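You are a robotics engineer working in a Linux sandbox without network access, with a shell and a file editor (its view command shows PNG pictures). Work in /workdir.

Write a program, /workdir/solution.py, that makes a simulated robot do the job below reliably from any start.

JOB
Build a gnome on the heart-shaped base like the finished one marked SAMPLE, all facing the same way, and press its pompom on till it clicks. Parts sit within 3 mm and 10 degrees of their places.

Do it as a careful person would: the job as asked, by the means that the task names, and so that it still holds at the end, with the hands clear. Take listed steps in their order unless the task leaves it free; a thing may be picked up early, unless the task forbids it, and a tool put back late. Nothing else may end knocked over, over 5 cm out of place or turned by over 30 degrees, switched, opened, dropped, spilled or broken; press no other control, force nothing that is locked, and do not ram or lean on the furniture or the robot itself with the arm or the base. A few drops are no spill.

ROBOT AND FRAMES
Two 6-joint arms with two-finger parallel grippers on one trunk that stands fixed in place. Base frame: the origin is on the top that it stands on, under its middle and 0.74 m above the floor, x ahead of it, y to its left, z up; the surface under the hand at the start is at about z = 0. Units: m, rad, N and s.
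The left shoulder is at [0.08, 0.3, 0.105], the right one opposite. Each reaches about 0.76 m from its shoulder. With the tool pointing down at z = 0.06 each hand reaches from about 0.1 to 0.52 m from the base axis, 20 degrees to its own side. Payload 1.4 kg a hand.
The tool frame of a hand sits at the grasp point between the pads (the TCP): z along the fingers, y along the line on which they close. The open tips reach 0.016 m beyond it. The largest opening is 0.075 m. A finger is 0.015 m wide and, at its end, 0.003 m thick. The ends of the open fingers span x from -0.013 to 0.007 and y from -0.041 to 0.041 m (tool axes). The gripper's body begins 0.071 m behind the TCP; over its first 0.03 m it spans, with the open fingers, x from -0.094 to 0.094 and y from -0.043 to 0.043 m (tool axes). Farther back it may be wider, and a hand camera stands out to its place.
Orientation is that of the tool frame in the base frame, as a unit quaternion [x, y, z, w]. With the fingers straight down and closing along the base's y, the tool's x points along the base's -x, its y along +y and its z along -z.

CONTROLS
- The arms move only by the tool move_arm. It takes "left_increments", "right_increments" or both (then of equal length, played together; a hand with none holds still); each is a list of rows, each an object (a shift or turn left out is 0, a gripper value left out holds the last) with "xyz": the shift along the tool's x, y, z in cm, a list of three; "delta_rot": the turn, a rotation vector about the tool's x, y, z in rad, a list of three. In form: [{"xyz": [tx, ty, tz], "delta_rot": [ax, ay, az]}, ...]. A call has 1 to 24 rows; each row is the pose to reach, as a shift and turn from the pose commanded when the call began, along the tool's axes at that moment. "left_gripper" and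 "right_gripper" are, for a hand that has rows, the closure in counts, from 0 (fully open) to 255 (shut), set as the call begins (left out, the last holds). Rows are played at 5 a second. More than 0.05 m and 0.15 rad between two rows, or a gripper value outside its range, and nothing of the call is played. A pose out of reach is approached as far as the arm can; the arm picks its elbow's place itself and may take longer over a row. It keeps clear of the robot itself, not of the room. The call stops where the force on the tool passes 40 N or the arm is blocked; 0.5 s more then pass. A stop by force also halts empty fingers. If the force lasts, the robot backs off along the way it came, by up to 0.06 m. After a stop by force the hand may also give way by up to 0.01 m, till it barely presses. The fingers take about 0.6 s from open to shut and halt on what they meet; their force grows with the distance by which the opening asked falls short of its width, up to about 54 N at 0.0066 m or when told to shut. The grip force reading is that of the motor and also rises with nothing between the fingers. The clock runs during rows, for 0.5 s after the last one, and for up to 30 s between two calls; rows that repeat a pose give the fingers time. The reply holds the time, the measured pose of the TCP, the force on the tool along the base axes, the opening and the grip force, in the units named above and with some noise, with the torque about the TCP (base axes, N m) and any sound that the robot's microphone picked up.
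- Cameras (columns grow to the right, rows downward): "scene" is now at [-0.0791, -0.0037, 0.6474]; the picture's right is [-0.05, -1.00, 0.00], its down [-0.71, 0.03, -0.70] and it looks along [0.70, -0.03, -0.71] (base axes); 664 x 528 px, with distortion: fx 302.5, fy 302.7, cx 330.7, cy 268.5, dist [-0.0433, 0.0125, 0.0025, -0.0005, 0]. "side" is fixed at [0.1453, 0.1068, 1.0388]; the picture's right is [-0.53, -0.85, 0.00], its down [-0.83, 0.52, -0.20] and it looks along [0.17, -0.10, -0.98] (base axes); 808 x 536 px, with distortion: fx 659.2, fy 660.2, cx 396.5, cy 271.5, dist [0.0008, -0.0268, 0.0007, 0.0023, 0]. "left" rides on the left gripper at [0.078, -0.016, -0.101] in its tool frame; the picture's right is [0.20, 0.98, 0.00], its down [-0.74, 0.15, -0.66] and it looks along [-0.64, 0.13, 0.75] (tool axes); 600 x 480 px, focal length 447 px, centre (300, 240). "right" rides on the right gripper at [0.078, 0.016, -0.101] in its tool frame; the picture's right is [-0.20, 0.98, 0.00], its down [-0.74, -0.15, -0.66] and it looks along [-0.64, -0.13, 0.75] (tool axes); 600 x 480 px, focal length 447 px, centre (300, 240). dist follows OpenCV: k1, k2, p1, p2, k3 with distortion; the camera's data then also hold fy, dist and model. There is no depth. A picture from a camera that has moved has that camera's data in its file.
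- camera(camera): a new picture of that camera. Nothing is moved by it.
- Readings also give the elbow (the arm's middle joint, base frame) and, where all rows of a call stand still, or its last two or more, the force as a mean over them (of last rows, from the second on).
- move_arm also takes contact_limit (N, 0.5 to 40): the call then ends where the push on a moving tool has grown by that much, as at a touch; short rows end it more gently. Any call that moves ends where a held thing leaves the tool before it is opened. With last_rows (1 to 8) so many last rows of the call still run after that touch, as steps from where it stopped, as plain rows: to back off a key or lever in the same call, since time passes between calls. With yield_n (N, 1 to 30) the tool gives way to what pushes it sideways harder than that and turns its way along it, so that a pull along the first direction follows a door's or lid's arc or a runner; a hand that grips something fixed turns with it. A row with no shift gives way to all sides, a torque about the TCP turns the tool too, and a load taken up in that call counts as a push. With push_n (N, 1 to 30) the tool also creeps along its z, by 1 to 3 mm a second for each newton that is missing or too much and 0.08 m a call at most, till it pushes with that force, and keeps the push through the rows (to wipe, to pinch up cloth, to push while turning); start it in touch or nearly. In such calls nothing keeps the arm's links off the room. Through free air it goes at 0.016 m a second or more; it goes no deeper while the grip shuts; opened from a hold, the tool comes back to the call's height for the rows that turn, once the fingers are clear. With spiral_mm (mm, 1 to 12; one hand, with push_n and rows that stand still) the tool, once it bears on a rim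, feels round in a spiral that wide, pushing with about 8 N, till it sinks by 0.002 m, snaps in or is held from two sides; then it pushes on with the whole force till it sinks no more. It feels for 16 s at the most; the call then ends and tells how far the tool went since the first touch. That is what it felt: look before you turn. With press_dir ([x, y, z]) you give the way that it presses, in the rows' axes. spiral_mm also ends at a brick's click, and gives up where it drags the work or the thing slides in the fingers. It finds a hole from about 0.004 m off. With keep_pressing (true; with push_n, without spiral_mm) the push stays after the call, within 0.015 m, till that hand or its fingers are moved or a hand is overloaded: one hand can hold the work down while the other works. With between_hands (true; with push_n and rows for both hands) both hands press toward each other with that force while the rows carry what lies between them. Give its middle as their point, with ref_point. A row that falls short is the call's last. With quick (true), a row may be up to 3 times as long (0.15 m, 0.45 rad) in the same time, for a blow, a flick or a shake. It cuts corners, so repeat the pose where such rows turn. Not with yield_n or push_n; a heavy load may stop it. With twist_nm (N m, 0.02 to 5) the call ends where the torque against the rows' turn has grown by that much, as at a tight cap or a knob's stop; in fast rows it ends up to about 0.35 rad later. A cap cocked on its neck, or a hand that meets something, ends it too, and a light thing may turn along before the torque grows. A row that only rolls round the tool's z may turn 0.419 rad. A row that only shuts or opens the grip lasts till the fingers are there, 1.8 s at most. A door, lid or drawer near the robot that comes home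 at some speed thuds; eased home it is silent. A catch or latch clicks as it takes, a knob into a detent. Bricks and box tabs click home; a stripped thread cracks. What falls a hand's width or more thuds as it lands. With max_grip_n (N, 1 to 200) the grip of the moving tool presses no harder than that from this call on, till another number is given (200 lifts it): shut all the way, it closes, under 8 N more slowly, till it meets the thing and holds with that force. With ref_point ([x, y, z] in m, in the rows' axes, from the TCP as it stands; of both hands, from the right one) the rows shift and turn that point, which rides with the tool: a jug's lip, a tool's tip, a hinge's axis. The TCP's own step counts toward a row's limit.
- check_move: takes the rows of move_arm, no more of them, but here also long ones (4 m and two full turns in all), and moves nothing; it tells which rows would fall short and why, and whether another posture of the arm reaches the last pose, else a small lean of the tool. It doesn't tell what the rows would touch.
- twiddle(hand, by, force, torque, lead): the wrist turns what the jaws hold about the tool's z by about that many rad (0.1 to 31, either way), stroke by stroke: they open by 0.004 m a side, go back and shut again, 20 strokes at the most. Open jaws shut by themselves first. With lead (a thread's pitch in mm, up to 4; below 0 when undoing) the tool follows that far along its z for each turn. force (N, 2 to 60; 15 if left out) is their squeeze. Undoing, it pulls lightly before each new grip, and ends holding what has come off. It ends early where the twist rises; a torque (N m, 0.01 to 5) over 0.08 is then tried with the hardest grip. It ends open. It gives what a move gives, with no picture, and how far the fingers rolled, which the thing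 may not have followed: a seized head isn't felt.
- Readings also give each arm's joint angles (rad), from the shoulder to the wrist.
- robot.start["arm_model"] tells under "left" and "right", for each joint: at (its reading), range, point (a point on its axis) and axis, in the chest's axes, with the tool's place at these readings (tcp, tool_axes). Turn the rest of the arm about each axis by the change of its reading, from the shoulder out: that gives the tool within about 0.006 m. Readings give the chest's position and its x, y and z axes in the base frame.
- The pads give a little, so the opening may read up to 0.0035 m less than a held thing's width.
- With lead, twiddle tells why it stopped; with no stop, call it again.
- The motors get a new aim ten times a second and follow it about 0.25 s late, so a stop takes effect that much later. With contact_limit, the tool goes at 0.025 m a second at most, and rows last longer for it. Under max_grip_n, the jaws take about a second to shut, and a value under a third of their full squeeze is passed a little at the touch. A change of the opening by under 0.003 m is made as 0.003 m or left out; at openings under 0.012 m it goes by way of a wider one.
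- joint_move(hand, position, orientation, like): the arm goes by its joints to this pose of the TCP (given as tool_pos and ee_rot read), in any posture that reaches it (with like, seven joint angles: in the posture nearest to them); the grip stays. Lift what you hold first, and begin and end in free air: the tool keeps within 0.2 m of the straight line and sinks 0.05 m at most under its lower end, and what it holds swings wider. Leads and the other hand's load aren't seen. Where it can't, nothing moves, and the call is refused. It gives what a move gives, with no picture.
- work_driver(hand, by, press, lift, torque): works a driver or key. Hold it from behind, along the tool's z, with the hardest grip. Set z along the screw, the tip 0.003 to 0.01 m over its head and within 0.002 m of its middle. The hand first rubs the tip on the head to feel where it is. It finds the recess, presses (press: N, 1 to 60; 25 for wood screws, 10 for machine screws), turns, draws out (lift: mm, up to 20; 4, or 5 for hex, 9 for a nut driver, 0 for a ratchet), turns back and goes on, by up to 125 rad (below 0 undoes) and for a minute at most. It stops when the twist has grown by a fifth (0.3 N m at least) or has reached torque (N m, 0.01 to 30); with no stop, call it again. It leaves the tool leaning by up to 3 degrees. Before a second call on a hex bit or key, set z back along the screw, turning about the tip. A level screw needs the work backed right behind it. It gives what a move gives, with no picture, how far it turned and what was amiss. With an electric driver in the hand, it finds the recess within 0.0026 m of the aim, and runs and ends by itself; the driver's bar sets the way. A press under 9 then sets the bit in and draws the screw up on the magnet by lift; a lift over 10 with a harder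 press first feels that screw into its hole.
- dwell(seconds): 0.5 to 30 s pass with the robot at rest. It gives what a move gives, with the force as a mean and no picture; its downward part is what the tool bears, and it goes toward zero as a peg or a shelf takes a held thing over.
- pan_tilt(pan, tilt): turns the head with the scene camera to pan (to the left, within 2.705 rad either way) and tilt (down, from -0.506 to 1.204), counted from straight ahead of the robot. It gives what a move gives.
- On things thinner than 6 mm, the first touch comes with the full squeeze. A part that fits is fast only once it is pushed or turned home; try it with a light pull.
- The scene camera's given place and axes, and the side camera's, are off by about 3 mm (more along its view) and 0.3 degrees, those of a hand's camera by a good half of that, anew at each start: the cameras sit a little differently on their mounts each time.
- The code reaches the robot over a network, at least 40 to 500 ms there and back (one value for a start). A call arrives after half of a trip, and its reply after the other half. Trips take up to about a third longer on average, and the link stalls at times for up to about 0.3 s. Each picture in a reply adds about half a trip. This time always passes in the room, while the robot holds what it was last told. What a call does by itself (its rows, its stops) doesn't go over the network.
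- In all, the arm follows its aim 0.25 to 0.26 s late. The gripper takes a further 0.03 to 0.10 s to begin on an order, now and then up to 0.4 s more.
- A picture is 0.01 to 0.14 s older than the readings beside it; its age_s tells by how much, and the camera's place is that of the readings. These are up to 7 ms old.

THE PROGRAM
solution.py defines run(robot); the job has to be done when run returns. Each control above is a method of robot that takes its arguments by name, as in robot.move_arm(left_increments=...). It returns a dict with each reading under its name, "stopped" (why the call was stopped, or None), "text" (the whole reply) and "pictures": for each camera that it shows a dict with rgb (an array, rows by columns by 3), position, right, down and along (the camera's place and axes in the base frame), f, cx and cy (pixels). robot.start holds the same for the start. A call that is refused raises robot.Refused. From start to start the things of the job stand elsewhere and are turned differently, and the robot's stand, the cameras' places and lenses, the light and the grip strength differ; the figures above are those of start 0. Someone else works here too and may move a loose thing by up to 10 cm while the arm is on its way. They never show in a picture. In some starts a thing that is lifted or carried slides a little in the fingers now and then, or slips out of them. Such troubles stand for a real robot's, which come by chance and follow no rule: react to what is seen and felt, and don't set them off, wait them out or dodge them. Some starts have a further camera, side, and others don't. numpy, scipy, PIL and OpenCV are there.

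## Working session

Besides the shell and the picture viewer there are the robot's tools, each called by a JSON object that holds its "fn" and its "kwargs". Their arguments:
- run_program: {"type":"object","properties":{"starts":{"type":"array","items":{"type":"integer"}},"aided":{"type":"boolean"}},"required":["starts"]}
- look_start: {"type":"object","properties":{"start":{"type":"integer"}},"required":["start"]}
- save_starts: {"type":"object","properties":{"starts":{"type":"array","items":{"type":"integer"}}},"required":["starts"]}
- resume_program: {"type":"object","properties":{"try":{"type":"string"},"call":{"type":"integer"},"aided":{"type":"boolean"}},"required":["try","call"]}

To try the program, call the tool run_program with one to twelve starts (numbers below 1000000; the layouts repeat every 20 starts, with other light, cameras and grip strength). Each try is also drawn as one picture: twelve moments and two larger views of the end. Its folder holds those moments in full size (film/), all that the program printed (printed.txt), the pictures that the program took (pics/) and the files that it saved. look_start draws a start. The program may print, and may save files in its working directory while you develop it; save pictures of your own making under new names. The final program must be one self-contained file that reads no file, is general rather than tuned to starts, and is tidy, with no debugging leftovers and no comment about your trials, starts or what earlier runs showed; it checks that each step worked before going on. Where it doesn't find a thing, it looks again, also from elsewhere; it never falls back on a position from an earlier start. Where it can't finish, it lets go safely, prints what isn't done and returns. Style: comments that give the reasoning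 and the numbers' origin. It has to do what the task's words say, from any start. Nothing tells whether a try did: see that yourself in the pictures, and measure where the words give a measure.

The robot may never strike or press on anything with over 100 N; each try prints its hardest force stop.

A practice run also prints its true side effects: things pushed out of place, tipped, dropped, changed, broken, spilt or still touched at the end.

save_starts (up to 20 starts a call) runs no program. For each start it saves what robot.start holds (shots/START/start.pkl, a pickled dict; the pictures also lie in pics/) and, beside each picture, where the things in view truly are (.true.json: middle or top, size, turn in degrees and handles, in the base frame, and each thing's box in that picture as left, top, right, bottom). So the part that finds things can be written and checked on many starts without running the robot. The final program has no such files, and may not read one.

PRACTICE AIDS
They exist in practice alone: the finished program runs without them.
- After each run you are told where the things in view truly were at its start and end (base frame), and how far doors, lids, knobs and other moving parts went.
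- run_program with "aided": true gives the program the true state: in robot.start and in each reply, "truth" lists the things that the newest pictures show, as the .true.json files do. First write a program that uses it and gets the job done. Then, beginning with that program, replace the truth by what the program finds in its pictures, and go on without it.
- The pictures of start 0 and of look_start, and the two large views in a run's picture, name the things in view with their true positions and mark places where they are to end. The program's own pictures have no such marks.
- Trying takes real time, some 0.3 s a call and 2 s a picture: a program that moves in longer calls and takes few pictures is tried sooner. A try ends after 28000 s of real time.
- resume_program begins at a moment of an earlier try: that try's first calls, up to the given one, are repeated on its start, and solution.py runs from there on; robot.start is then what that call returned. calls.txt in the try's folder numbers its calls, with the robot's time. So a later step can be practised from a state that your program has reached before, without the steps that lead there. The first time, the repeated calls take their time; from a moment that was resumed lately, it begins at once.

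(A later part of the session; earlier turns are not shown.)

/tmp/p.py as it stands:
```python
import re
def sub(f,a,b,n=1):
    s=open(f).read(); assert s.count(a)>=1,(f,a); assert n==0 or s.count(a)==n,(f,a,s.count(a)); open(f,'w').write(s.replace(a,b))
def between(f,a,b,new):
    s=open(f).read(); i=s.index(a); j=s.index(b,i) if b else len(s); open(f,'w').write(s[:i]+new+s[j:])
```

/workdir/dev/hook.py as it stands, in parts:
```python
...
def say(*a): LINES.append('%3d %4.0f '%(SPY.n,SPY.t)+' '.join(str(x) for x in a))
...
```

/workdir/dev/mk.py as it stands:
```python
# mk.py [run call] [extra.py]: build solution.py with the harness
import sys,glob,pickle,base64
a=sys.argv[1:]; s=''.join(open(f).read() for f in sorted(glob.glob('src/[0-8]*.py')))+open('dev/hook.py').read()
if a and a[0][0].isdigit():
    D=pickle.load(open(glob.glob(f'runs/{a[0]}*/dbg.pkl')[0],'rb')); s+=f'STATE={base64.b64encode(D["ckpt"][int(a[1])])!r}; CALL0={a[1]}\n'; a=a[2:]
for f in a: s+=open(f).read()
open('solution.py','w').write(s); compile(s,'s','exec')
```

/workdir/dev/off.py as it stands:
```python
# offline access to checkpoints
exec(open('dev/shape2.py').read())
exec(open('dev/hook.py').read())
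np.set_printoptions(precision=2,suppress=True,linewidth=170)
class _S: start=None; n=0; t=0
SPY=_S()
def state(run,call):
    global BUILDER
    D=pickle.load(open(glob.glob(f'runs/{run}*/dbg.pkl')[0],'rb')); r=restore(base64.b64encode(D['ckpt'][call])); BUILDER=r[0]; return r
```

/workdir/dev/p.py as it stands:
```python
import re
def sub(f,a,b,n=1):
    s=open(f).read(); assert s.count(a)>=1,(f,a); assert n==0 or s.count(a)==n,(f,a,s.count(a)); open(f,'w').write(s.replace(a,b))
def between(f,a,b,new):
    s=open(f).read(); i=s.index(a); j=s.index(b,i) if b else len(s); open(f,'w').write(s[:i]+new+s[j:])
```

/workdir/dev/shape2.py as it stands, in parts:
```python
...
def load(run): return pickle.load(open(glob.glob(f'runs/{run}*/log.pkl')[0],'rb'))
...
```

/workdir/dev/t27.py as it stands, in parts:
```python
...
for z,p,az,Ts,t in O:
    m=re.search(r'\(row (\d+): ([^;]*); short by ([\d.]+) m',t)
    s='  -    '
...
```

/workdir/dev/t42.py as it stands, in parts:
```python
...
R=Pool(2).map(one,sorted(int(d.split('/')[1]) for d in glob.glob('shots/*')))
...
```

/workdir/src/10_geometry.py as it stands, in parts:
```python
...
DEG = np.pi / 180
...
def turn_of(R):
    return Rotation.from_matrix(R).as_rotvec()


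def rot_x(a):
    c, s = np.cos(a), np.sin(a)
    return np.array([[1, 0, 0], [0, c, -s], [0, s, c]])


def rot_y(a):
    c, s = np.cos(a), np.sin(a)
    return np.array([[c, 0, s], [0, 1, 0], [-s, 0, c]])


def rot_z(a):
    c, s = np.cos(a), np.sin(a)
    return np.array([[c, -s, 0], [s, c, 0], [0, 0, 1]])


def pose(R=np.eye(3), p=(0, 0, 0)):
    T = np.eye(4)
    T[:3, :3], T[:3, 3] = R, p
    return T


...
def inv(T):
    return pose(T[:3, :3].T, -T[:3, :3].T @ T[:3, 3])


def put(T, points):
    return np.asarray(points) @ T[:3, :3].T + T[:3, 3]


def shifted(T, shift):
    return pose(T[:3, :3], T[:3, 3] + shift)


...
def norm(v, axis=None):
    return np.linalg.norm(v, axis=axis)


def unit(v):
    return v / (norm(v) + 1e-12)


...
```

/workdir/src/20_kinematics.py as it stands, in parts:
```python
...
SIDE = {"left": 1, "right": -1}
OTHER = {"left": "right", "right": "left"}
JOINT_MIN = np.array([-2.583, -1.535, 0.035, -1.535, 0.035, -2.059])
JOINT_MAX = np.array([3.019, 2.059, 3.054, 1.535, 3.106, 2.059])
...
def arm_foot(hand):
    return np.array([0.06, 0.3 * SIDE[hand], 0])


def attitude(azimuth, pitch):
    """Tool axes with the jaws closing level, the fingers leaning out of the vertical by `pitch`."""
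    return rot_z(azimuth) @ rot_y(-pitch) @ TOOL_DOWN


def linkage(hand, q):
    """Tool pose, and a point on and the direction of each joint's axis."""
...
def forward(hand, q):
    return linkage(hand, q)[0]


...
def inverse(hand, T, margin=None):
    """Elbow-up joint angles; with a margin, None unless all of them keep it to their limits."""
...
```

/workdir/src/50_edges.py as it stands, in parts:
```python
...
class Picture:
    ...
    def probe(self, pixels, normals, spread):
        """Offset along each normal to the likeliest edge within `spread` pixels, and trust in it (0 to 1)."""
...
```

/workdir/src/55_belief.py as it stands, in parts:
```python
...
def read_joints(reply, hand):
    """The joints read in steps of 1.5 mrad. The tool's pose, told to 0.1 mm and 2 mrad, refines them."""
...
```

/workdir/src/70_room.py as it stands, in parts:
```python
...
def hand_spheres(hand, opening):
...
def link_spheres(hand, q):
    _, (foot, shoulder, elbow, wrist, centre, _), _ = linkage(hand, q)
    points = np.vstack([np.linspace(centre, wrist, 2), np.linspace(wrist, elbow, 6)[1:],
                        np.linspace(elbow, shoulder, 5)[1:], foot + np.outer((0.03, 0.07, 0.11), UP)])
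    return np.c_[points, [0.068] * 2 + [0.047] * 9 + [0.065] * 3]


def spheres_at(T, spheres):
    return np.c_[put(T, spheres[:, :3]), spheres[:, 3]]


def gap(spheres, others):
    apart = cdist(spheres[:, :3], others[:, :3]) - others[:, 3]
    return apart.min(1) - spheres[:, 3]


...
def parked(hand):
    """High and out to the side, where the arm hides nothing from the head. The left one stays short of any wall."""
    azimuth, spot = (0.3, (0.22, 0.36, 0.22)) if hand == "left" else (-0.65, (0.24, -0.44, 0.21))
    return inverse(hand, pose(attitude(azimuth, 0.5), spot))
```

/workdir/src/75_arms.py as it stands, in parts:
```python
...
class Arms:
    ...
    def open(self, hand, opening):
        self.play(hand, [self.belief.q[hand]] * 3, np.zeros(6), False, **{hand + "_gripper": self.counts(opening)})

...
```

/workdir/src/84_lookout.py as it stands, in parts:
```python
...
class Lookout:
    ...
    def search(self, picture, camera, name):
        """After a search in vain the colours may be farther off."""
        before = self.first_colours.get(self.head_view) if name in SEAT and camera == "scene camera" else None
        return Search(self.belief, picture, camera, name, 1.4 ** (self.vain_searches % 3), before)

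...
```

```bash
cd /workdir && sed -n '/^ *150 /,/^ *188 /p' runs/046_start50/log.txt | cut -c1-200
```

```text
150  356   move r 4 at [ 273 -102   97] err [3.7 1.6 3.9] F [-1.7, 1.2, -1.8] w 75.0 
151  356 look r  rightF:0.98/87/0 body:0.85/134/1 base:0.83/126/1 sample:0.77/38/1 
152  356 look l  leftF:0.85/83/0 base:0.92/94/1 body:0.86/109/0 shoes:0.87/65/0 
152  356 == set body
152  356 == CKPT fetch beard
152  356 == take beard left cost 1.1 w 45 az 0 pitch 43 (world pitch 43) turn 0.0
154  364   move r 27 at [ 239 -445  211] err [1.6 1.4 0.6] F [0.3, 2.4, -0.9] w 75.0 
155  371   move l 20 at [296 289 113] err [-2.7 -0.5 -1.1] F [1.8, -0.2, 1.3] w 74.7 
156  371 look l  leftF:0.96/83/0 beard:0.69/314/3 beardB:0.88/176/1 
157  373   move l 5 at [360 297 127] err [-1.9 -2.4 -0.3] F [0.1, -1.3, 2.0] w 74.7 
158  373 look l  leftF:0.97/83/0 beard:0.82/172/3 
159  375   move l 2 at [362 301 108] err [0.5 1.3 0.9] F [0.3, -0.7, 1.7] w 74.7 
160  375 look l  leftF:0.97/83/0 beard:0.74/266/1 beardB:0.98/37/0 
161  376   move l 2 at [361 301  92] err [-0.2 -0.4 -0.1] F [0.5, 0.2, 1.5] w 74.7 
162  376 look l  leftF:0.96/83/0 beard:0.67/285/1 beardB:0.88/109/0 
163  378   move l .+...+ at [361 300  87] err [ 0.5  0.4 -0.6] F [-1.1, -0.3, 1.7] w 74.7 
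164  380   move l ...... at [362 300  87] err [0.7 0.7 0.7] F [-0.8, -0.4, -1.0] w 43.7 
165  382   move l 4 at [362 301 125] err [ 0.7  1.1 -1.6] F [0.3, -1.1, -1.9] w 43.7 
166  382 look l  beard:0.68/269/1 
166  382 == CKPT insert beard
167  387   move l 20 at [268 -97 168] err [-1.0  3.4  1.3] F [-1.3, 4.0, -1.9] w 43.7  [beard xy [-3.3 -1.2] z 58.7 (entry+21.4) rot [-0.5  0.4  0.0]]
168  387 look l  beard:0.63/269/0 sample:0.85/119/3  [beard xy [-3.2 -1.2] z 58.9 (entry+21.6) rot [-0.4  0.4  0.1]]
169  387 look r  rightF:0.97/87/0 hat:0.72/86/1 hatB:0.83/24/0  [beard xy [-3.2 -1.2] z 58.9 (entry+21.6) rot [-0.4  0.4  0.1]]
169  387 TROUBLE neither hand's camera shows the base
170  390   move l ...... at [269 -98 169] err [-0.0 -0.4  0.5] F [-0.6, 0.0, -0.9] w 43.7  [beard xy [-2.9 -1.0] z 59.4 (entry+22.1) rot [-0.4  0.4  0.1]]
171  392   move l 3 at [269 -98 196] err [ 0.2 -0.7 -2.1] F [-1.0, 4.3, -2.9] w 43.7  [beard xy [-2.6 -1.0] z 86.7 (entry+49.4) rot [-0.4  0.3  0.1]]
173  399   move l 28 at [226 360 226] err [0.7 1.4 1.5] F [1.3, -1.1, 1.5] w 43.7 
174  399 survey wall 0.567 beardB:0.81/147/1 hatB:0.86/112/0 base:0.88/117/1 sample:0.75/128/0 base:254,-114,0/-91 sample:508,-244,0/-91 beardB:302,261,0/-97 hatB:299,-400,0/-89 shoes:274,-101,20/-92 
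174  399 == CKPT fetch beard
174  399 == CKPT insert beard
176  407   move l 29 at [271 -99 166] err [ 0.3  0.6 -0.4] F [-0.5, 4.0, -2.2] w 43.7  [beard xy [-1.7  2.2] z 56.9 (entry+19.6) rot [-0.2 -0.2  0.5]]
177  407 look l  beard:0.66/268/0 sample:0.80/115/1  [beard xy [-1.8  2.3] z 56.9 (entry+19.6) rot [-0.2 -0.2  0.6]]
178  407 look r  rightF:0.97/87/0 hat:0.74/83/1 hatB:0.80/22/0  [beard xy [-1.8  2.4] z 56.9 (entry+19.6) rot [-0.2 -0.2  0.6]]
178  407 TROUBLE neither hand's camera shows the base
179  410   move l ...... at [271 -99 166] err [1.1 0.8 0.1] F [0.5, -2.0, -0.3] w 43.7  [beard xy [-1.8  2.0] z 57.0 (entry+19.7) rot [-0.1 -0.2  0.5]]
180  411   move l 3 at [271 -96 196] err [0.9 3.7 0.5] F [0.2, 4.6, -3.3] w 43.7  [beard xy [-4.5  1.2] z 87.3 (entry+50.0) rot [-0.3  0.2  0.5]]
182  418   move l 28 at [225 359 225] err [0.1 0.5 0.9] F [0.9, 0.0, 1.4] w 43.7 
183  418 survey wall 0.567 beardB:0.81/147/0 hatB:0.86/112/0 base:0.87/118/0 sample:0.75/128/0 base:254,-114,0/-91 sample:508,-244,0/-91 beardB:302,261,0/-97 hatB:299,-400,0/-89 shoes:274,-101,20/-92 
183  418 == CKPT fetch beard
183  418 == CKPT insert beard
185  426   move l 29 at [ 272 -101  167] err [ 0.5 -0.8  0.5] F [0.9, 3.5, -0.8] w 43.7  [beard xy [-0.2  2.5] z 57.8 (entry+20.5) rot [-0.1 -0.3  0.4]]
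186  426 look l  beard:0.66/268/1 sample:0.86/114/1  [beard xy [-0.2  2.4] z 57.9 (entry+20.6) rot [-0.1 -0.3  0.4]]
187  426 look r  rightF:0.98/87/0 hat:0.73/83/1 hatB:0.86/21/0  [beard xy [-0.2  2.4] z 57.9 (entry+20.6) rot [-0.1 -0.3  0.4]]
187  426 TROUBLE neither hand's camera shows the base
188  430   move l ...... at [ 271 -100  168] err [0.2 0.8 0.6] F [-0.7, 2.5, -1.7] w 43.7  [beard xy [-0.8  2.2] z 58.5 (entry+21.2) rot [-0.1 -0.3  0.5]]
```

```bash
cd /workdir && cat > dev/t53.py <<'E'
exec(open('dev/off.py').read())
import sys
def near(run,n):
    D=pickle.load(open(glob.glob(f'runs/{run}*/dbg.pkl')[0],'rb')); M={k:(a,r) for k,a,r in D['moves']}
    for k in n:
        a,r=M[k]; Q={h:read_joints(r,h) for h in SIDE}; S={}
        for h in SIDE:
            H=spheres_at(forward(h,Q[h]),hand_spheres(h,round(r[h+'_gripper_width'],3))); L=link_spheres(h,Q[h]); S[h]=(np.vstack([H,L]),len(H))
        (a_,na),(b_,nb)=S['left'],S['right']; d=cdist(a_[:,:3],b_[:,:3])-a_[:,3:]-b_[:,3]
        i,j=np.unravel_index(d.argmin(),d.shape)
        nm=lambda h,i,n:('link%d'%(i-n) if i>=n else str(np.round(hand_spheres(h,.07)[i]*1000)))
        print(run,k,'gap %.0f'%(d.min()*1000),nm('left',i,na),nm('right',j,nb),'L',np.round(Q['left']/DEG),'R',np.round(Q['right']/DEG))
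        dl=d[na:,nb:]; i,j=np.unravel_index(dl.argmin(),dl.shape); print('    links',i,j,'%.0f'%(dl.min()*1000), 'Lhand-Rlinks %.0f'%(d[:na,nb:].min()*1000),'Rhand-Llinks %.0f'%(d[na:,:nb].min()*1000),'hands %.0f'%(d[:na,:nb].min()*1000))
near('046_start37',(87,90,93,94,95,96)) if 0 else None
near('046_start37',(90,93,94,95,96,98)); near('046_start55',(55,58,59,61,62,64,66))
E
python3 dev/t53.py; python3 dev/ov.py 046_start55 2 1 56r 57r; sed -n 1,30p runs/046_start55/calls.txt | cut -c1-150 | head -5; ls runs/046_start55/film
```

```text
046_start37 90 gap 41 link0 [-85.00  54.00 -73.00  16.00] L [ 72.00  24.00  88.00  48.00 135.00  67.00] R [  1.00 -22.00 113.00  82.00  52.00 -77.00]
    links 0 0 103 Lhand-Rlinks 120 Rhand-Llinks 41 hands 53
046_start37 93 gap 39 link0 [-85.00  54.00 -73.00  16.00] L [ 73.00  24.00  87.00  48.00 135.00  67.00] R [  1.00 -22.00 113.00  82.00  52.00 -77.00]
    links 0 0 100 Lhand-Rlinks 117 Rhand-Llinks 39 hands 51
046_start37 94 gap 37 link0 [-85.00  54.00 -73.00  16.00] L [ 72.00  24.00  87.00  49.00 135.00  67.00] R [  1.00 -22.00 113.00  82.00  52.00 -77.00]
    links 0 0 99 Lhand-Rlinks 115 Rhand-Llinks 37 hands 50
046_start37 95 gap 35 [ 10.00 -54.00 -73.00  16.00] [-85.00  40.00 -73.00  16.00] L [ 72.00  26.00  51.00  80.00 135.00  67.00] R [  1.00 -22.00 113.00  82.00  52.00 -77.00]
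    links 0 1 95 Lhand-Rlinks 82 Rhand-Llinks 79 hands 35
046_start37 96 gap 35 [ 10.00 -54.00 -73.00  16.00] [-85.00  40.00 -73.00  16.00] L [ 72.00  26.00  51.00  80.00 135.00  67.00] R [  1.00 -21.00 110.00  84.00  52.00 -77.00]
    links 0 1 96 Lhand-Rlinks 83 Rhand-Llinks 71 hands 35
046_start37 98 gap 138 link0 link5 L [ 72.00  26.00  51.00  80.00 135.00  67.00] R [-38.00 -23.00 105.00  69.00  89.00  -1.00]
    links 0 5 138 Lhand-Rlinks 140 Rhand-Llinks 216 hands 190
046_start55 55 gap 31 link0 [-85.00  54.00 -73.00  16.00] L [ 71.00  29.00  69.00  81.00 137.00  86.00] R [  7.00  -7.00 115.00  73.00  38.00 -91.00]
    links 0 0 84 Lhand-Rlinks 87 Rhand-Llinks 31 hands 31
046_start55 58 gap 30 [ 10.00 -54.00 -73.00  16.00] [-23.00  41.00  -5.00   1.00] L [ 71.00  27.00  75.00  75.00 137.00  86.00] R [  7.00  -7.00 115.00  73.00  38.00 -91.00]
    links 0 0 88 Lhand-Rlinks 92 Rhand-Llinks 31 hands 30
046_start55 59 gap 30 [ 10.00 -54.00 -73.00  16.00] [-23.00  41.00  -5.00   1.00] L [ 71.00  27.00  75.00  75.00 137.00  86.00] R [  7.00  -7.00 115.00  73.00  38.00 -91.00]
    links 0 0 88 Lhand-Rlinks 92 Rhand-Llinks 32 hands 30
046_start55 61 gap 37 [ 10.00 -54.00 -73.00  16.00] [-71.00  38.00 -48.00   2.00] L [ 71.00  27.00  66.00  83.00 137.00  86.00] R [  7.00  -7.00 115.00  73.00  38.00 -91.00]
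    links 0 0 95 Lhand-Rlinks 87 Rhand-Llinks 48 hands 37
046_start55 62 gap 34 [ 10.00 -54.00 -73.00  16.00] [-29.00  36.00 -11.00   1.00] L [ 71.00  27.00  66.00  83.00 137.00  86.00] R [  7.00  -7.00 108.00  80.00  38.00 -91.00]
    links 0 0 92 Lhand-Rlinks 93 Rhand-Llinks 37 hands 34
046_start55 64 gap 34 [ 10.00 -54.00 -73.00  16.00] [-23.00  41.00  -5.00   1.00] L [ 71.00  27.00  66.00  84.00 137.00  86.00] R [  7.00  -7.00 106.00  82.00  38.00 -91.00]
    links 0 0 92 Lhand-Rlinks 95 Rhand-Llinks 36 hands 34
046_start55 66 gap 34 [ 10.00 -54.00 -73.00  16.00] [-23.00  41.00  -5.00   1.00] L [ 71.00  27.00  66.00  84.00 137.00  86.00] R [  7.00  -7.00 106.00  82.00  38.00 -91.00]
    links 0 0 93 Lhand-Rlinks 96 Rhand-Llinks 36 hands 34
1 1.3 s move_arm
2 2.4 s move_arm
3 5.7 s move_arm
4 9.3 s move_arm
5 10.6 s pan_tilt
00_0s.png
01_11s.png
02_28s.png
03_50s.png
04_61s.png
05_72s.png
06_86s.png
07_103s.png
08_115s.png
09_135s.png
10_157s.png
11_172s.png
```

View /workdir/runs/046_start55/film.png

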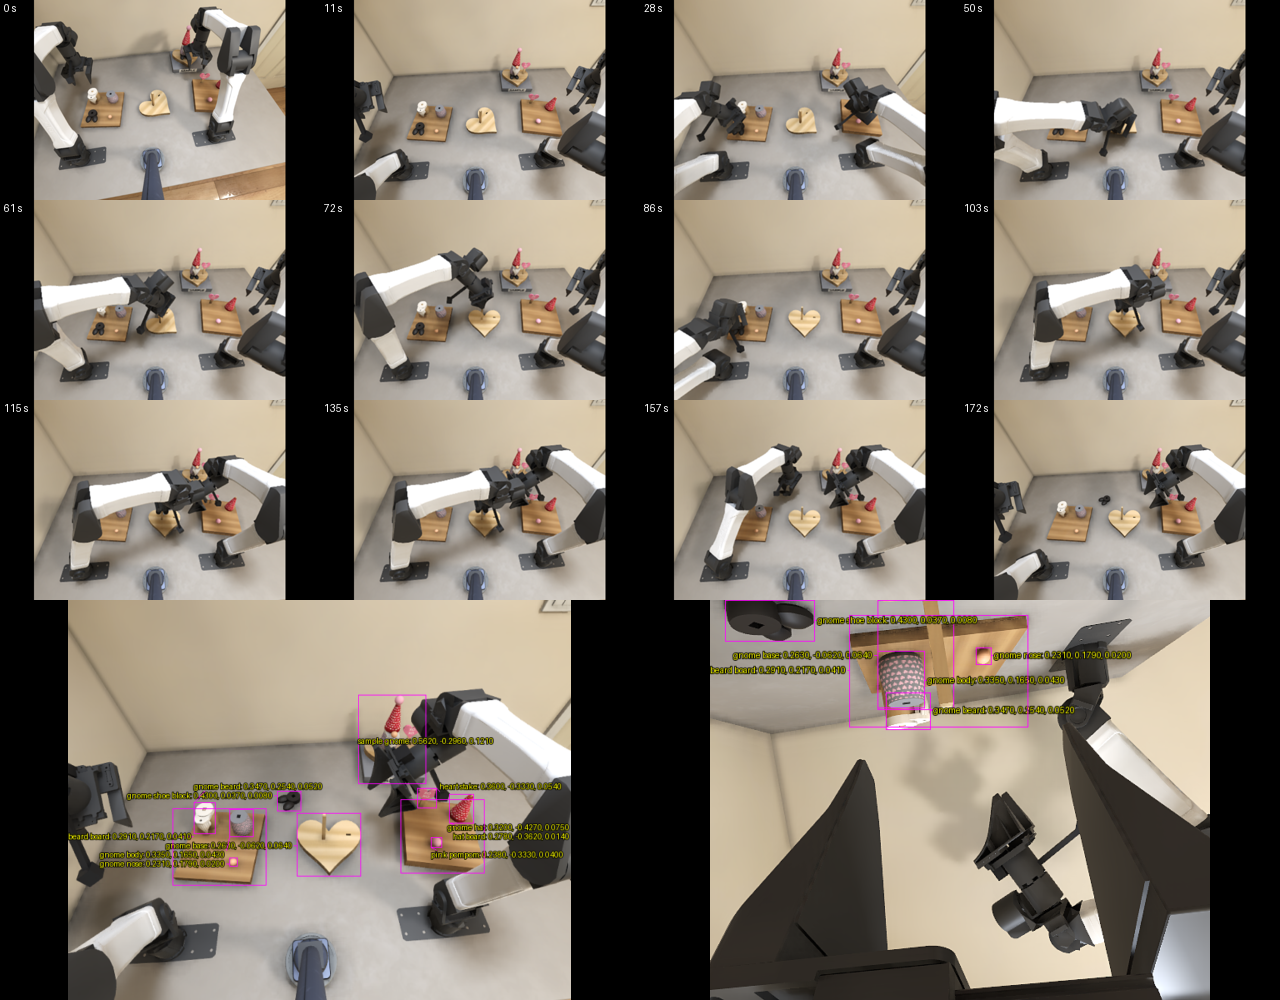

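```bash
cd /workdir && cat > dev/s_probe.py <<'E'
def script(b,tag,name,a):
    rng=np.random.default_rng(1); B=b.belief; A=b.arms; out=[]
    def cloud(h,q): return np.vstack([spheres_at(forward(h,q),hand_spheres(h,0.075)),link_spheres(h,q)])
    def mygap(Q): return gap(cloud('left',Q['left']),cloud('right',Q['right'])).min()
    def rows(h,qs):
        back=inv(forward(h,A.command[h])); return [{"xyz":(100*r[:3,3]).tolist(),"delta_rot":turn_of(r[:3,:3]).tolist()} for r in (back@forward(h,q) for q in qs)]
    def sample(h):
        while True:
            p=rng.uniform((.15,-.15,.05),(.45,.15,.3)); plane=np.arctan2(*(p-arm_foot(h))[1::-1])
            q=inverse(h,pose(attitude(plane+rng.uniform(-1.5,1.5),rng.uniform(.1,1.3))@rot_z(rng.normal()*.3),p),.1)
            if q is not None: return q
    t0=time.time()
    while len(out)<COUNT:
        Q={h:sample(h) for h in SIDE}
        if not -.06<mygap(Q)<-.015: continue
        m=['left','right'][len(out)%2]; o=OTHER[m]
        # the mover comes in by its first joint and shoulder from a clear posture
        d=np.array([-rng.uniform(.3,1),*rng.normal(size=5)*.25]); far=None
        for s in np.arange(.05,1.2,.03):
            q=Q[m]+s*d
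            if np.any(q<JOINT_MIN+.08) or np.any(q>JOINT_MAX-.08) or forward(m,q)[2,3]<.03: break
            if mygap({m:q,o:Q[o]})>.09: far=q; break
        if far is None: continue
        qs=np.linspace(far,Q[m],20); R={m:[A.command[m],far,*qs],o:[Q[o]]*22}
        try: r=SPY.check_move(**{h+'_increments':rows(h,R[h]) for h in SIDE})
        except SPY.Refused as e: r={'text':'REFUSED '+str(e)}
        out.append(dict(m=m,R=R,text=r['text'],keys=list(r)))
    pickle.dump(out,open('probe.pkl','wb')); say('== END',time.time()-t0)
COUNT=12
E
python3 dev/mk.py dev/s_probe.py
```

```text
(no output)
```

{"fn": "run_program", "kwargs": {"starts": [0], "aided": true}}

```text
start 0: the program ran to its end; ended at 2 s after 12 calls; force stops 0; side effects: none; picture: runs/047_start0/film.png
truly, at the start (base frame, m): gnome base middle [0.349, -0.103, 0.064], turned 28.0 degrees; gnome shoe block middle [0.297, 0.305, 0.023], turned -90.0 degrees; gnome body middle [0.395, 0.215, 0.043], turned -90.0 degrees; gnome beard middle [0.395, 0.305, 0.052], turned -90.0 degrees; gnome nose middle [0.325, 0.122, 0.013], turned 130.0 degrees; gnome hat middle [0.391, -0.445, 0.075], turned -91.0 degrees; heart stake middle [0.412, -0.345, 0.054], turned -91.0 degrees; pink pompom middle [0.292, -0.369, 0.04], turned -91.0 degrees; beard board middle [0.345, 0.26, 0.041], turned -90.0 degrees; hat board middle [0.337, -0.39, 0.014], turned -91.0 degrees; sample gnome middle [0.599, -0.162, 0.121], turned -103.0 degrees
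truly, at the end (base frame, m): gnome base middle [0.349, -0.103, 0.064], turned 28.0 degrees; gnome shoe block middle [0.297, 0.305, 0.023], turned -90.0 degrees; gnome body middle [0.395, 0.215, 0.043], turned -90.0 degrees; gnome beard middle [0.395, 0.305, 0.052], turned -90.0 degrees; gnome nose middle [0.325, 0.122, 0.013], turned 130.0 degrees; gnome hat middle [0.391, -0.445, 0.075], turned -91.0 degrees; heart stake middle [0.412, -0.345, 0.054], turned -91.0 degrees; pink pompom middle [0.292, -0.369, 0.04], turned -91.0 degrees; beard board middle [0.345, 0.26, 0.041], turned -90.0 degrees; hat board middle [0.337, -0.39, 0.014], turned -91.0 degrees; sample gnome middle [0.599, -0.162, 0.121], turned -103.0 degrees
 12    0 == END 2.882972478866577
```

```bash
cd /workdir && python3 -c "
import pickle,glob
P=pickle.load(open(sorted(glob.glob('runs/*/probe.pkl'))[-1],'rb'))
print(P[0]['keys'])
for p in P[:5]: print(p['m'],p['text'][:900]); print()
"
```

```text
['stopped', 'text', 'left hand would fall short', 'truth', 'pictures']
left left hand would fall short: row 16, 17, 18, 19, 20, 21, 22 (row 16: the arm would meet the other arm; short by 0.006 m and 0.017 rad; another posture of the arm reaches the last pose)

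right right hand would fall short: row 19, 20, 21, 22 (row 19: the arm would meet the other arm; short by 0.007 m and 0.017 rad; another posture of the arm reaches the last pose)

left left hand would fall short: row 17, 18, 19, 20, 21, 22 (row 17: the arm would meet the other arm; short by 0.01 m and 0.017 rad; another posture of the arm reaches the last pose)

right right hand would fall short: row 16, 17, 18, 19, 20, 21, 22 (row 16: the arm would meet the other arm; short by 0.012 m and 0.035 rad; another posture of the arm reaches the last pose)

left left hand would fall short: row 17, 18, 19, 20, 21, 22 (row 17: the arm would meet the other arm; short by 0.005 m and 0.017 rad; another posture of the arm reaches the last pose)
```

```bash
cd /workdir && cat > /tmp/e.py <<'E'
exec(open('dev/p.py').read())
f='dev/s_probe.py'
sub(f,'''    pickle.dump(out,open('probe.pkl','wb'))''','''    pickle.dump(out,open('probe.pkl','wb')); out=[]
    def anyq(h,lo,hi):
        while True:
            p=rng.uniform(lo,hi)*[1,SIDE[h],1]; plane=np.arctan2(*(p-arm_foot(h))[1::-1])
            q=inverse(h,pose(attitude(plane+rng.uniform(-1.7,1.7),rng.uniform(-.4,1.3))@rot_z(rng.normal()*.5),p),.06)
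            if q is not None: return q
    while len(out)<COUNT:
        m=['left','right'][len(out)%2]; mast=len(out)%4<2
        end=anyq(m,(-.05,-.08,.02),(.12,.12,.25)) if mast else anyq(m,(.02,.12,.02),(.24,.5,.2))
        T=forward(m,end); away=unit((T[:3,3]-([-.05,0,0] if mast else arm_foot(m)))*[1,1,0]+[.05,0,0])
        qs=[inverse(m,shifted(T,s*away),.04) for s in np.linspace(.13,0,22)]
        if any(q is None for q in qs): continue
        R={m:qs,OTHER[m]:[parked(OTHER[m])]*22}
        try: r=SPY.check_move(**{h+'_increments':rows(h,R[h]) for h in SIDE})
        except SPY.Refused as e: r={'text':'REFUSED '+str(e)}
        out.append(dict(m=m,R=R,text=r['text']))
    pickle.dump(out,open('probe1.pkl','wb'))''')
sub(f,'COUNT=12','COUNT=900')
E
python3 /tmp/e.py; python3 dev/mk.py dev/s_probe.py
```

```text
(no output)
```

{"fn": "run_program", "kwargs": {"starts": [0], "aided": true}}

```text
start 0: the program ran to its end; ended at 198 s after 1800 calls; force stops 0; side effects: none; picture: runs/048_start0/film.png
truly, at the start (base frame, m): gnome base middle [0.349, -0.103, 0.064], turned 28.0 degrees; gnome shoe block middle [0.297, 0.305, 0.023], turned -90.0 degrees; gnome body middle [0.395, 0.215, 0.043], turned -90.0 degrees; gnome beard middle [0.395, 0.305, 0.052], turned -90.0 degrees; gnome nose middle [0.325, 0.122, 0.013], turned 130.0 degrees; gnome hat middle [0.391, -0.445, 0.075], turned -91.0 degrees; heart stake middle [0.412, -0.345, 0.054], turned -91.0 degrees; pink pompom middle [0.292, -0.369, 0.04], turned -91.0 degrees; beard board middle [0.345, 0.26, 0.041], turned -90.0 degrees; hat board middle [0.337, -0.39, 0.014], turned -91.0 degrees; sample gnome middle [0.599, -0.162, 0.121], turned -103.0 degrees
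truly, at the end (base frame, m): gnome base middle [0.349, -0.103, 0.064], turned 28.0 degrees; gnome shoe block middle [0.297, 0.305, 0.023], turned -90.0 degrees; gnome body middle [0.395, 0.215, 0.043], turned -90.0 degrees; gnome beard middle [0.395, 0.305, 0.052], turned -90.0 degrees; gnome nose middle [0.325, 0.122, 0.013], turned 130.0 degrees; gnome hat middle [0.391, -0.445, 0.075], turned -91.0 degrees; heart stake middle [0.412, -0.345, 0.054], turned -91.0 degrees; pink pompom middle [0.292, -0.369, 0.04], turned -91.0 degrees; beard board middle [0.345, 0.26, 0.041], turned -90.0 degrees; hat board middle [0.337, -0.39, 0.014], turned -91.0 degrees; sample gnome middle [0.599, -0.162, 0.121], turned -103.0 degrees
1800    0 == END 366.10633540153503
```

```bash
cd /workdir && python3 -c "
import pickle,glob,re,collections
for f in ('probe','probe1'):
  P=pickle.load(open(sorted(glob.glob(f'runs/*/{f}.pkl'))[-1],'rb'))
  print(len(P),collections.Counter(re.sub(r'[\d., ]+',' ',p['text'])[:130] for p in P).most_common(12))
  print(collections.Counter((re.findall(r'row (\d+)',p['text'])+['-'])[0] for p in P))
"
```

```text
900 [('left hand would fall short: row (row : the arm would meet the other arm; short by m and rad; another posture of the arm reaches th', 342), ('right hand would fall short: row (row : the arm would meet the other arm; short by m and rad; another posture of the arm reaches t', 334), ('every row is in reach', 222), ("right hand would fall short: row (row : the arm would meet the robot's body; short by m and rad; no clear posture reaches the last", 1), ("right hand would fall short: row (row : the arm would meet the robot's body; short by m and rad; another posture of the arm reache", 1)]
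Counter({'-': 222, '18': 75, '17': 71, '20': 68, '21': 63, '19': 52, '16': 51, '13': 45, '22': 44, '15': 43, '11': 41, '14': 35, '12': 34, '10': 32, '9': 14, '8': 7, '1': 1, '2': 1, '7': 1})
900 [('every row is in reach', 494), ("right hand would fall short: row (row : the arm would meet the robot's body; short by m and rad; no clear posture reaches the last", 188), ("left hand would fall short: row (row : the arm would meet the robot's body; short by m and rad; no clear posture reaches the last ", 180), ("right hand would fall short: row (row : the arm would meet the robot's body; short by m and rad; another posture of the arm reache", 13), ('left hand would fall short: row (row : joint at its end ( is at the shoulder); short by m and rad; no clear posture reaches the la', 9), ("left hand would fall short: row (row : the arm would meet the robot's body; short by m and rad; another posture of the arm reaches", 9), ('right hand would fall short: row (row : joint at its end ( is at the shoulder); short by m and rad; no clear posture reaches the l', 6), ('left hand would fall short: row (row : joint at its end ( is at the shoulder); short by m and rad; another posture of the arm reac', 1)]
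Counter({'-': 494, '1': 80, '15': 28, '22': 26, '21': 25, '18': 25, '17': 24, '20': 23, '19': 20, '8': 17, '14': 17, '16': 17, '9': 14, '13': 14, '11': 12, '4': 10, '7': 10, '12': 10, '6': 9, '10': 9, '5': 9, '3': 5, '2': 2})
```

```bash
cd /workdir && cat > dev/t54.py <<'E'
exec(open('dev/off.py').read())
import collections
P=pickle.load(open('runs/048_start0/probe.pkl','rb'))
def first(p):
    r=re.findall(r'row (\d+)',p['text']); return int(r[0]) if r else None
def parts(h,q):
    H=hand_spheres(h,.075); S=spheres_at(forward(h,q),H); L=link_spheres(h,q); z=H[:,2]; r=H[:,3]
    return dict(finger=S[r<.01],plate=S[abs(r-.016)<1e-6],motor=S[abs(r-.04)<1e-6],cam=S[abs(r-.023)<1e-6],stalk=S[abs(r-.013)<1e-6],centre=L[:1],wrist=L[1:2],fore=L[2:7],upper=L[7:11])
def gaps(Q):
    a,b=parts('left',Q['left']),parts('right',Q['right']); G={}
    for i in a:
        for j in b: k=tuple(sorted((i,j))); G[k]=min(G.get(k,9),gap(a[i],b[j]).min()*1000)
    return G
if __name__=='__main__':
    OK=[];B=[]
    for p in P:
        f=first(p)
        if f is not None and (f<5 or 'other arm' not in p['text']): continue
        OK.append(gaps({h:p['R'][h][(f or 23)-2] for h in SIDE}))
        if f: B.append(gaps({h:p['R'][h][f-1] for h in SIDE}))
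    keys=list(OK[0]); lo={k:min(g[k] for g in OK) for k in keys}
    print('least gap that was still allowed'); print({'-'.join(k):round(v) for k,v in lo.items() if v<60})
    by=collections.defaultdict(list)
    for g in B: k=min(g,key=g.get); by[k].append(g[k])
    for k,v in sorted(by.items(),key=lambda x:-len(x[1])): print(k,len(v),np.percentile(v,[0,10,50,90,100]).round())
E
python3 dev/t54.py
```

```text
least gap that was still allowed
{'finger-finger': -4, 'finger-plate': -17, 'finger-motor': -39, 'cam-finger': -21, 'finger-stalk': -12, 'centre-finger': -34, 'finger-wrist': -22, 'finger-fore': -10, 'finger-upper': 9, 'plate-plate': -31, 'motor-plate': -53, 'cam-plate': -37, 'plate-stalk': -27, 'centre-plate': -45, 'plate-wrist': -28, 'fore-plate': -31, 'plate-upper': 9, 'motor-motor': -24, 'cam-motor': -54, 'motor-stalk': -20, 'centre-motor': -22, 'motor-wrist': -27, 'fore-motor': 2, 'motor-upper': 9, 'cam-cam': 7, 'cam-stalk': -28, 'cam-centre': -42, 'cam-wrist': -25, 'cam-fore': 6, 'cam-upper': 9, 'stalk-stalk': -9, 'centre-stalk': -25, 'stalk-wrist': -8, 'fore-stalk': 9, 'stalk-upper': 9, 'centre-centre': -36, 'centre-wrist': -49, 'centre-fore': -20, 'centre-upper': 9, 'wrist-wrist': -37, 'fore-wrist': -42, 'upper-wrist': 9, 'fore-fore': -9, 'fore-upper': 9, 'upper-upper': 9}
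('centre', 'plate') 146 [-51.00 -43.00 -29.00  -7.00   6.00]
('finger', 'finger') 86 [9.00 9.00 9.00 9.00 9.00]
('centre', 'finger') 70 [-44.00 -37.00 -27.00  -6.00   8.00]
('plate', 'wrist') 55 [-38.00 -28.00 -19.00   1.00   9.00]
('plate', 'plate') 52 [-30.00 -28.00 -23.00 -11.00   8.00]
('finger', 'wrist') 48 [-41.00 -31.00 -20.00   1.00   7.00]
('finger', 'plate') 36 [-16.00 -15.00 -12.00   1.00   5.00]
('motor', 'plate') 30 [-51.00 -49.00 -39.00 -31.00 -21.00]
('centre', 'centre') 28 [-31.00 -24.00  -9.00   5.00   9.00]
('finger', 'motor') 21 [-41.00 -36.00 -32.00 -20.00 -14.00]
('centre', 'wrist') 19 [-65.00 -45.00  -5.00   3.00   6.00]
('cam', 'centre') 19 [-52.00 -41.00 -28.00   6.00   8.00]
('fore', 'plate') 15 [-40.00 -31.00 -18.00   5.00   8.00]
('cam', 'plate') 13 [-36.00 -33.00 -25.00 -11.00   8.00]
('cam', 'wrist') 9 [-39.00 -33.00 -26.00 -15.00 -14.00]
('wrist', 'wrist') 8 [-48.00 -43.00 -13.00  -6.00  -4.00]
('cam', 'motor') 6 [-48.00 -44.00 -38.00 -30.00 -27.00]
('finger', 'fore') 5 [-15.00 -14.00  -9.00   6.00   6.00]
('plate', 'stalk') 3 [-22.00 -21.00 -17.00 -12.00 -11.00]
('cam', 'finger') 3 [-16.00 -16.00 -14.00 -12.00 -11.00]
('centre', 'fore') 2 [-21.00 -20.00 -14.00  -8.00  -6.00]
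('fore', 'wrist') 2 [-42.00 -41.00 -41.00 -40.00 -39.00]
```

```bash
cd /workdir && sed -i 's/G.get(k,9)/G.get(k,999)/' dev/t54.py && python3 dev/t54.py
```

```text
least gap that was still allowed
{'finger-finger': -4, 'finger-plate': -17, 'finger-motor': -39, 'cam-finger': -21, 'finger-stalk': -12, 'centre-finger': -34, 'finger-wrist': -22, 'finger-fore': -10, 'finger-upper': 17, 'plate-plate': -31, 'motor-plate': -53, 'cam-plate': -37, 'plate-stalk': -27, 'centre-plate': -45, 'plate-wrist': -28, 'fore-plate': -31, 'plate-upper': 23, 'motor-motor': -24, 'cam-motor': -54, 'motor-stalk': -20, 'centre-motor': -22, 'motor-wrist': -27, 'fore-motor': 2, 'motor-upper': 53, 'cam-cam': 7, 'cam-stalk': -28, 'cam-centre': -42, 'cam-wrist': -25, 'cam-fore': 6, 'stalk-stalk': -9, 'centre-stalk': -25, 'stalk-wrist': -8, 'fore-stalk': 10, 'centre-centre': -36, 'centre-wrist': -49, 'centre-fore': -20, 'centre-upper': 25, 'wrist-wrist': -37, 'fore-wrist': -42, 'upper-wrist': 43, 'fore-fore': -9}
('centre', 'plate') 161 [-51.00 -42.00 -27.00   3.00  23.00]
('centre', 'finger') 91 [-44.00 -36.00 -20.00  22.00  31.00]
('plate', 'wrist') 62 [-38.00 -28.00 -16.00  10.00  25.00]
('finger', 'wrist') 53 [-41.00 -30.00 -20.00   7.00  23.00]
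('plate', 'plate') 53 [-30.00 -28.00 -23.00 -11.00  18.00]
('finger', 'plate') 45 [-16.00 -15.00 -11.00  13.00  25.00]
('centre', 'centre') 31 [-31.00 -22.00  -8.00   9.00  20.00]
('motor', 'plate') 30 [-51.00 -49.00 -39.00 -31.00 -21.00]
('cam', 'centre') 28 [-52.00 -39.00 -11.00  22.00  28.00]
('finger', 'motor') 21 [-41.00 -36.00 -32.00 -20.00 -14.00]
('fore', 'plate') 21 [-40.00 -28.00 -17.00  33.00  60.00]
('centre', 'wrist') 19 [-65.00 -45.00  -5.00   3.00   6.00]
('cam', 'plate') 14 [-36.00 -33.00 -22.00   2.00  15.00]
('cam', 'wrist') 9 [-39.00 -33.00 -26.00 -15.00 -14.00]
('finger', 'fore') 9 [-15.00 -12.00   6.00  32.00  41.00]
('wrist', 'wrist') 8 [-48.00 -43.00 -13.00  -6.00  -4.00]
('cam', 'motor') 6 [-48.00 -44.00 -38.00 -30.00 -27.00]
('centre', 'fore') 4 [-21.00 -17.00  15.00  46.00  50.00]
('cam', 'finger') 4 [-16.00 -16.00 -13.00   6.00  14.00]
('plate', 'stalk') 3 [-22.00 -21.00 -17.00 -12.00 -11.00]
('fore', 'wrist') 2 [-42.00 -41.00 -41.00 -40.00 -39.00]
('finger', 'upper') 1 [9.00 9.00 9.00 9.00 9.00]
('plate', 'upper') 1 [28.00 28.00 28.00 28.00 28.00]
```

```bash
cd /workdir && cat > dev/t55.py <<'E'
exec(open('dev/off.py').read())
import sys
def first(p):
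    r=re.findall(r'row (\d+)',p['text']); return int(r[0]) if r else None
def frames(hand,q):
    s=SIDE[hand]; T,pts,ax=linkage(hand,q); plane=rot_z(-s*q[0]); fore=q[1]+q[2]-np.pi/2
    link=plane@rot_y(fore+q[3]-np.pi/2); flange=link@rot_x(s*(q[4]-np.pi/2))
    return np.array([T,pose(flange,pts[4]),pose(link,pts[3]),pose(plane@rot_y(fore),pts[2]),pose(plane@rot_y(q[1]),pts[1]),pose(plane,pts[0])])
FN=['tool','flange','link','fore','upper','foot']
P=pickle.load(open('runs/048_start0/probe.pkl','rb')); X=[];Y=[]
for p in P:
    f=first(p)
    if f is not None and (f<5 or 'other arm' not in p['text']): continue
    R=p['R']
    if f:
        m=p['m']; short=float(re.search(r'short by ([\d.]+) m',p['text'])[1]); a,b=R[m][f-2],R[m][f-1]
        X.append([frames(h,(R[h][f-2]+R[h][f-1])/2) for h in SIDE]); Y.append(0)
        X.append([frames(h,R[h][f-4]) for h in SIDE]); Y.append(1)
    else: X.append([frames(h,R[h][-1]) for h in SIDE]); Y.append(1); X.append([frames(h,R[h][-4]) for h in SIDE]); Y.append(1)
X=np.array(X); X[...,:3,3]*=1000; Y=np.array(Y)
def dist(S,F,X,T=0):
    C=[np.einsum('nkab,kb->nka',X[:,i][:,F][...,:3,:3],S[:,:3])+X[:,i][:,F][...,:3,3] for i in (0,1)]
    D=C[0][:,:,None]-C[1][:,None]; n=norm(D,3); d=n-S[:,3][:,None]-S[:,3]; return D,n,d
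def fit(S,F,steps=1500,lr=.6,idx=slice(None)):
    S=S.copy(); m=v=0; Xs,Ys=X[idx],Y[idx]; R=[Xs[:,i][:,F][...,:3,:3] for i in (0,1)]
    for it in range(steps):
        T=max(.5,6*(1-it/steps*1.5)); D,n,d=dist(S,F,Xs); lo=d.min((1,2)); w=np.exp(-(d-lo[:,None,None])/T); w/=w.sum((1,2),keepdims=True)
        e=np.where(Ys==0,lo,np.minimum(lo-2,0)); g=(e/np.hypot(e,4))[:,None,None]*w; U=g[...,None]*D/n[...,None]
        G=np.c_[np.einsum('nka,nkab->kb',U.sum(2),R[0])-np.einsum('nka,nkab->kb',U.sum(1),R[1]),-g.sum((0,2))-g.sum((0,1))]
        m=.9*m+.1*G; v=.99*v+.01*G*G; S-=lr*(1-.9*it/steps)*m/(np.sqrt(v/(1-.99**(it+1)))+1e-3)
    return S
def report(S,F):
    D,n,d=dist(S,F,X); lo=d.min((1,2)); use=np.zeros(len(S),int)
    for x in d[Y==0]: i,j=np.unravel_index(x.argmin(),x.shape); use[i]+=1; use[j]+=1
    print('boundary',np.percentile(lo[Y==0],[0,1,10,50,90,99,100]).round(1),'free<-3:',(lo[Y==1]<-3).sum())
    for s,f,u in zip(S,F,use): print(FN[f],s.round().astype(int),u)
if __name__=='__main__':
    S=np.array([[0,0,0,10],[-40,0,-40,20],[-44,35,-75,25],[-44,-35,-75,25],[-10,0,-73,25],[-75,0,-73,25],[-44,0,-110,35],[70,0,-100,20],
      [0,0,0,45],[0,0,-30,35],[25,0,0,35],[-25,0,0,35],
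      [0,0,0,40],[0,30,0,35],[0,-30,0,35],[35,0,-40,35],[-35,0,-40,35],[40,0,-74,35],[-40,0,-74,35],[0,0,-40,35],
      [0,0,0,45],[40,0,60,40],[100,0,60,40],[160,0,60,40],[220,0,60,40],[245,30,60,35],[245,-30,60,35]],float)
    F=np.array([0]*8+[1]*4+[2]*8+[3]*7); S=fit(S,F,800); report(S,F); pickle.dump((S,F),open('/tmp/S.pkl','wb'))
E
time python3 dev/t55.py
```

```text
boundary [-20.00 -12.10  -5.40   0.40   8.50  25.00  36.40] free<-3: 31
tool [ 1 46  7  9] 55
tool [-53 -49 -27   6] 46
tool [-24  71 -58   2] 29
tool [-87 -59 -60   9] 127
tool [  0 -53  -1   7] 57
tool [-85  54 -57  10] 145
tool [ -35   35 -144   -2] 7
tool [  87   15 -101   18] 63
flange [ -2  -2 -10  33] 79
flange [-26  41 -26  -2] 7
flange [15 -4 39 20] 17
flange [ 20 -40 -50   6] 24
link [ 45   4 -25  25] 15
link [ -5  24 -24  23] 18
link [ -2 -23  16  29] 18
link [ 65   1 -50  33] 108
link [-15 -27 -26  20] 22
link [ 65  -1 -76  35] 353
link [-28 -12 -44  18] 11
link [  5   6 -52  34] 26
fore [ 10 -17  36  69] 11
fore [11 66 42 35] 10
fore [96  3 65 42] 11
fore [148 -19  39  11] 5
fore [197   0  60  42] 44
fore [245  25  66  28] 29
fore [261 -38  59  12] 15
real	1m3.634s
user	1m0.354s
sys	0m1.326s
```

```bash
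cd /workdir && cat > dev/t56.py <<'E'
exec(open('dev/t55.py').read().split("if __name__")[0])
def links(L,Fr): return np.array([np.r_[put(Fr[f],np.array(s[:3],float)),s[3]] for f,*s in L])
H={h:hand_spheres(h,.075)*1000 for h in SIDE}
def test(L,pad=12,show=True):
    out=[]
    for x in X:
        C=[np.vstack([spheres_at(x[i][0],H[h]),links(L,x[i])]) for i,h in enumerate(SIDE)]
        d=cdist(C[0][:,:3],C[1][:,:3])-C[0][:,3:]-C[1][:,3]-pad; i,j=np.unravel_index(d.argmin(),d.shape); n=len(H['left'])
        out.append((d.min(),*sorted([max(i-n,-1),max(j-n,-1)])))
    out=np.array(out); b=out[Y==0]; print('boundary',np.percentile(b[:,0],[0,1,10,50,90,97,99,100]).round(0))
    if show:
        for k,l in enumerate([None]+L):
            v=b[b[:,2]==k-1,0]
            if len(v): print(l,len(v),np.percentile(v,[0,50,90,100]).round())
    return out
L=[(1,0,0,0,42),(2,62,0,-74,42),(2,55,0,-40,38),(2,0,0,-37,42),(2,0,0,0,48)]+[(3,x,0,60,42) for x in (200,155,110,65)]+[(3,20,0,45,55),(3,0,0,0,55)]+[(4,0,0,z,47) for z in (198,132,66,0)]
out=test(L)
E
python3 dev/t56.py
```

```text
boundary [-64.00 -58.00 -41.00 -23.00 -10.00  -2.00  11.00  24.00]
None 253 [-64.00 -33.00 -22.00 -12.00]
(1, 0, 0, 0, 42) 30 [-34.00 -23.00 -16.00 -12.00]
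(2, 62, 0, -74, 42) 189 [-42.00 -20.00 -11.00  -5.00]
(2, 55, 0, -40, 38) 56 [-36.00 -19.00 -10.00  -2.00]
(2, 0, 0, -37, 42) 14 [-25.00 -12.00  -7.00  -0.00]
(2, 0, 0, 0, 48) 62 [-30.00 -12.00  -4.00   0.00]
(3, 200, 0, 60, 42) 24 [-24.00 -15.00  -5.00   2.00]
(3, 155, 0, 60, 42) 23 [-33.00 -19.00 -10.00  13.00]
(3, 110, 0, 60, 42) 8 [-28.00 -19.00   3.00   8.00]
(3, 65, 0, 60, 42) 1 [9.00 9.00 9.00 9.00]
(3, 20, 0, 45, 55) 8 [ 4.00 14.00 23.00 24.00]
(3, 0, 0, 0, 55) 5 [-11.00  -0.00  13.00  22.00]
(4, 0, 0, 198, 47) 3 [-26.00 -13.00  -2.00   1.00]
```

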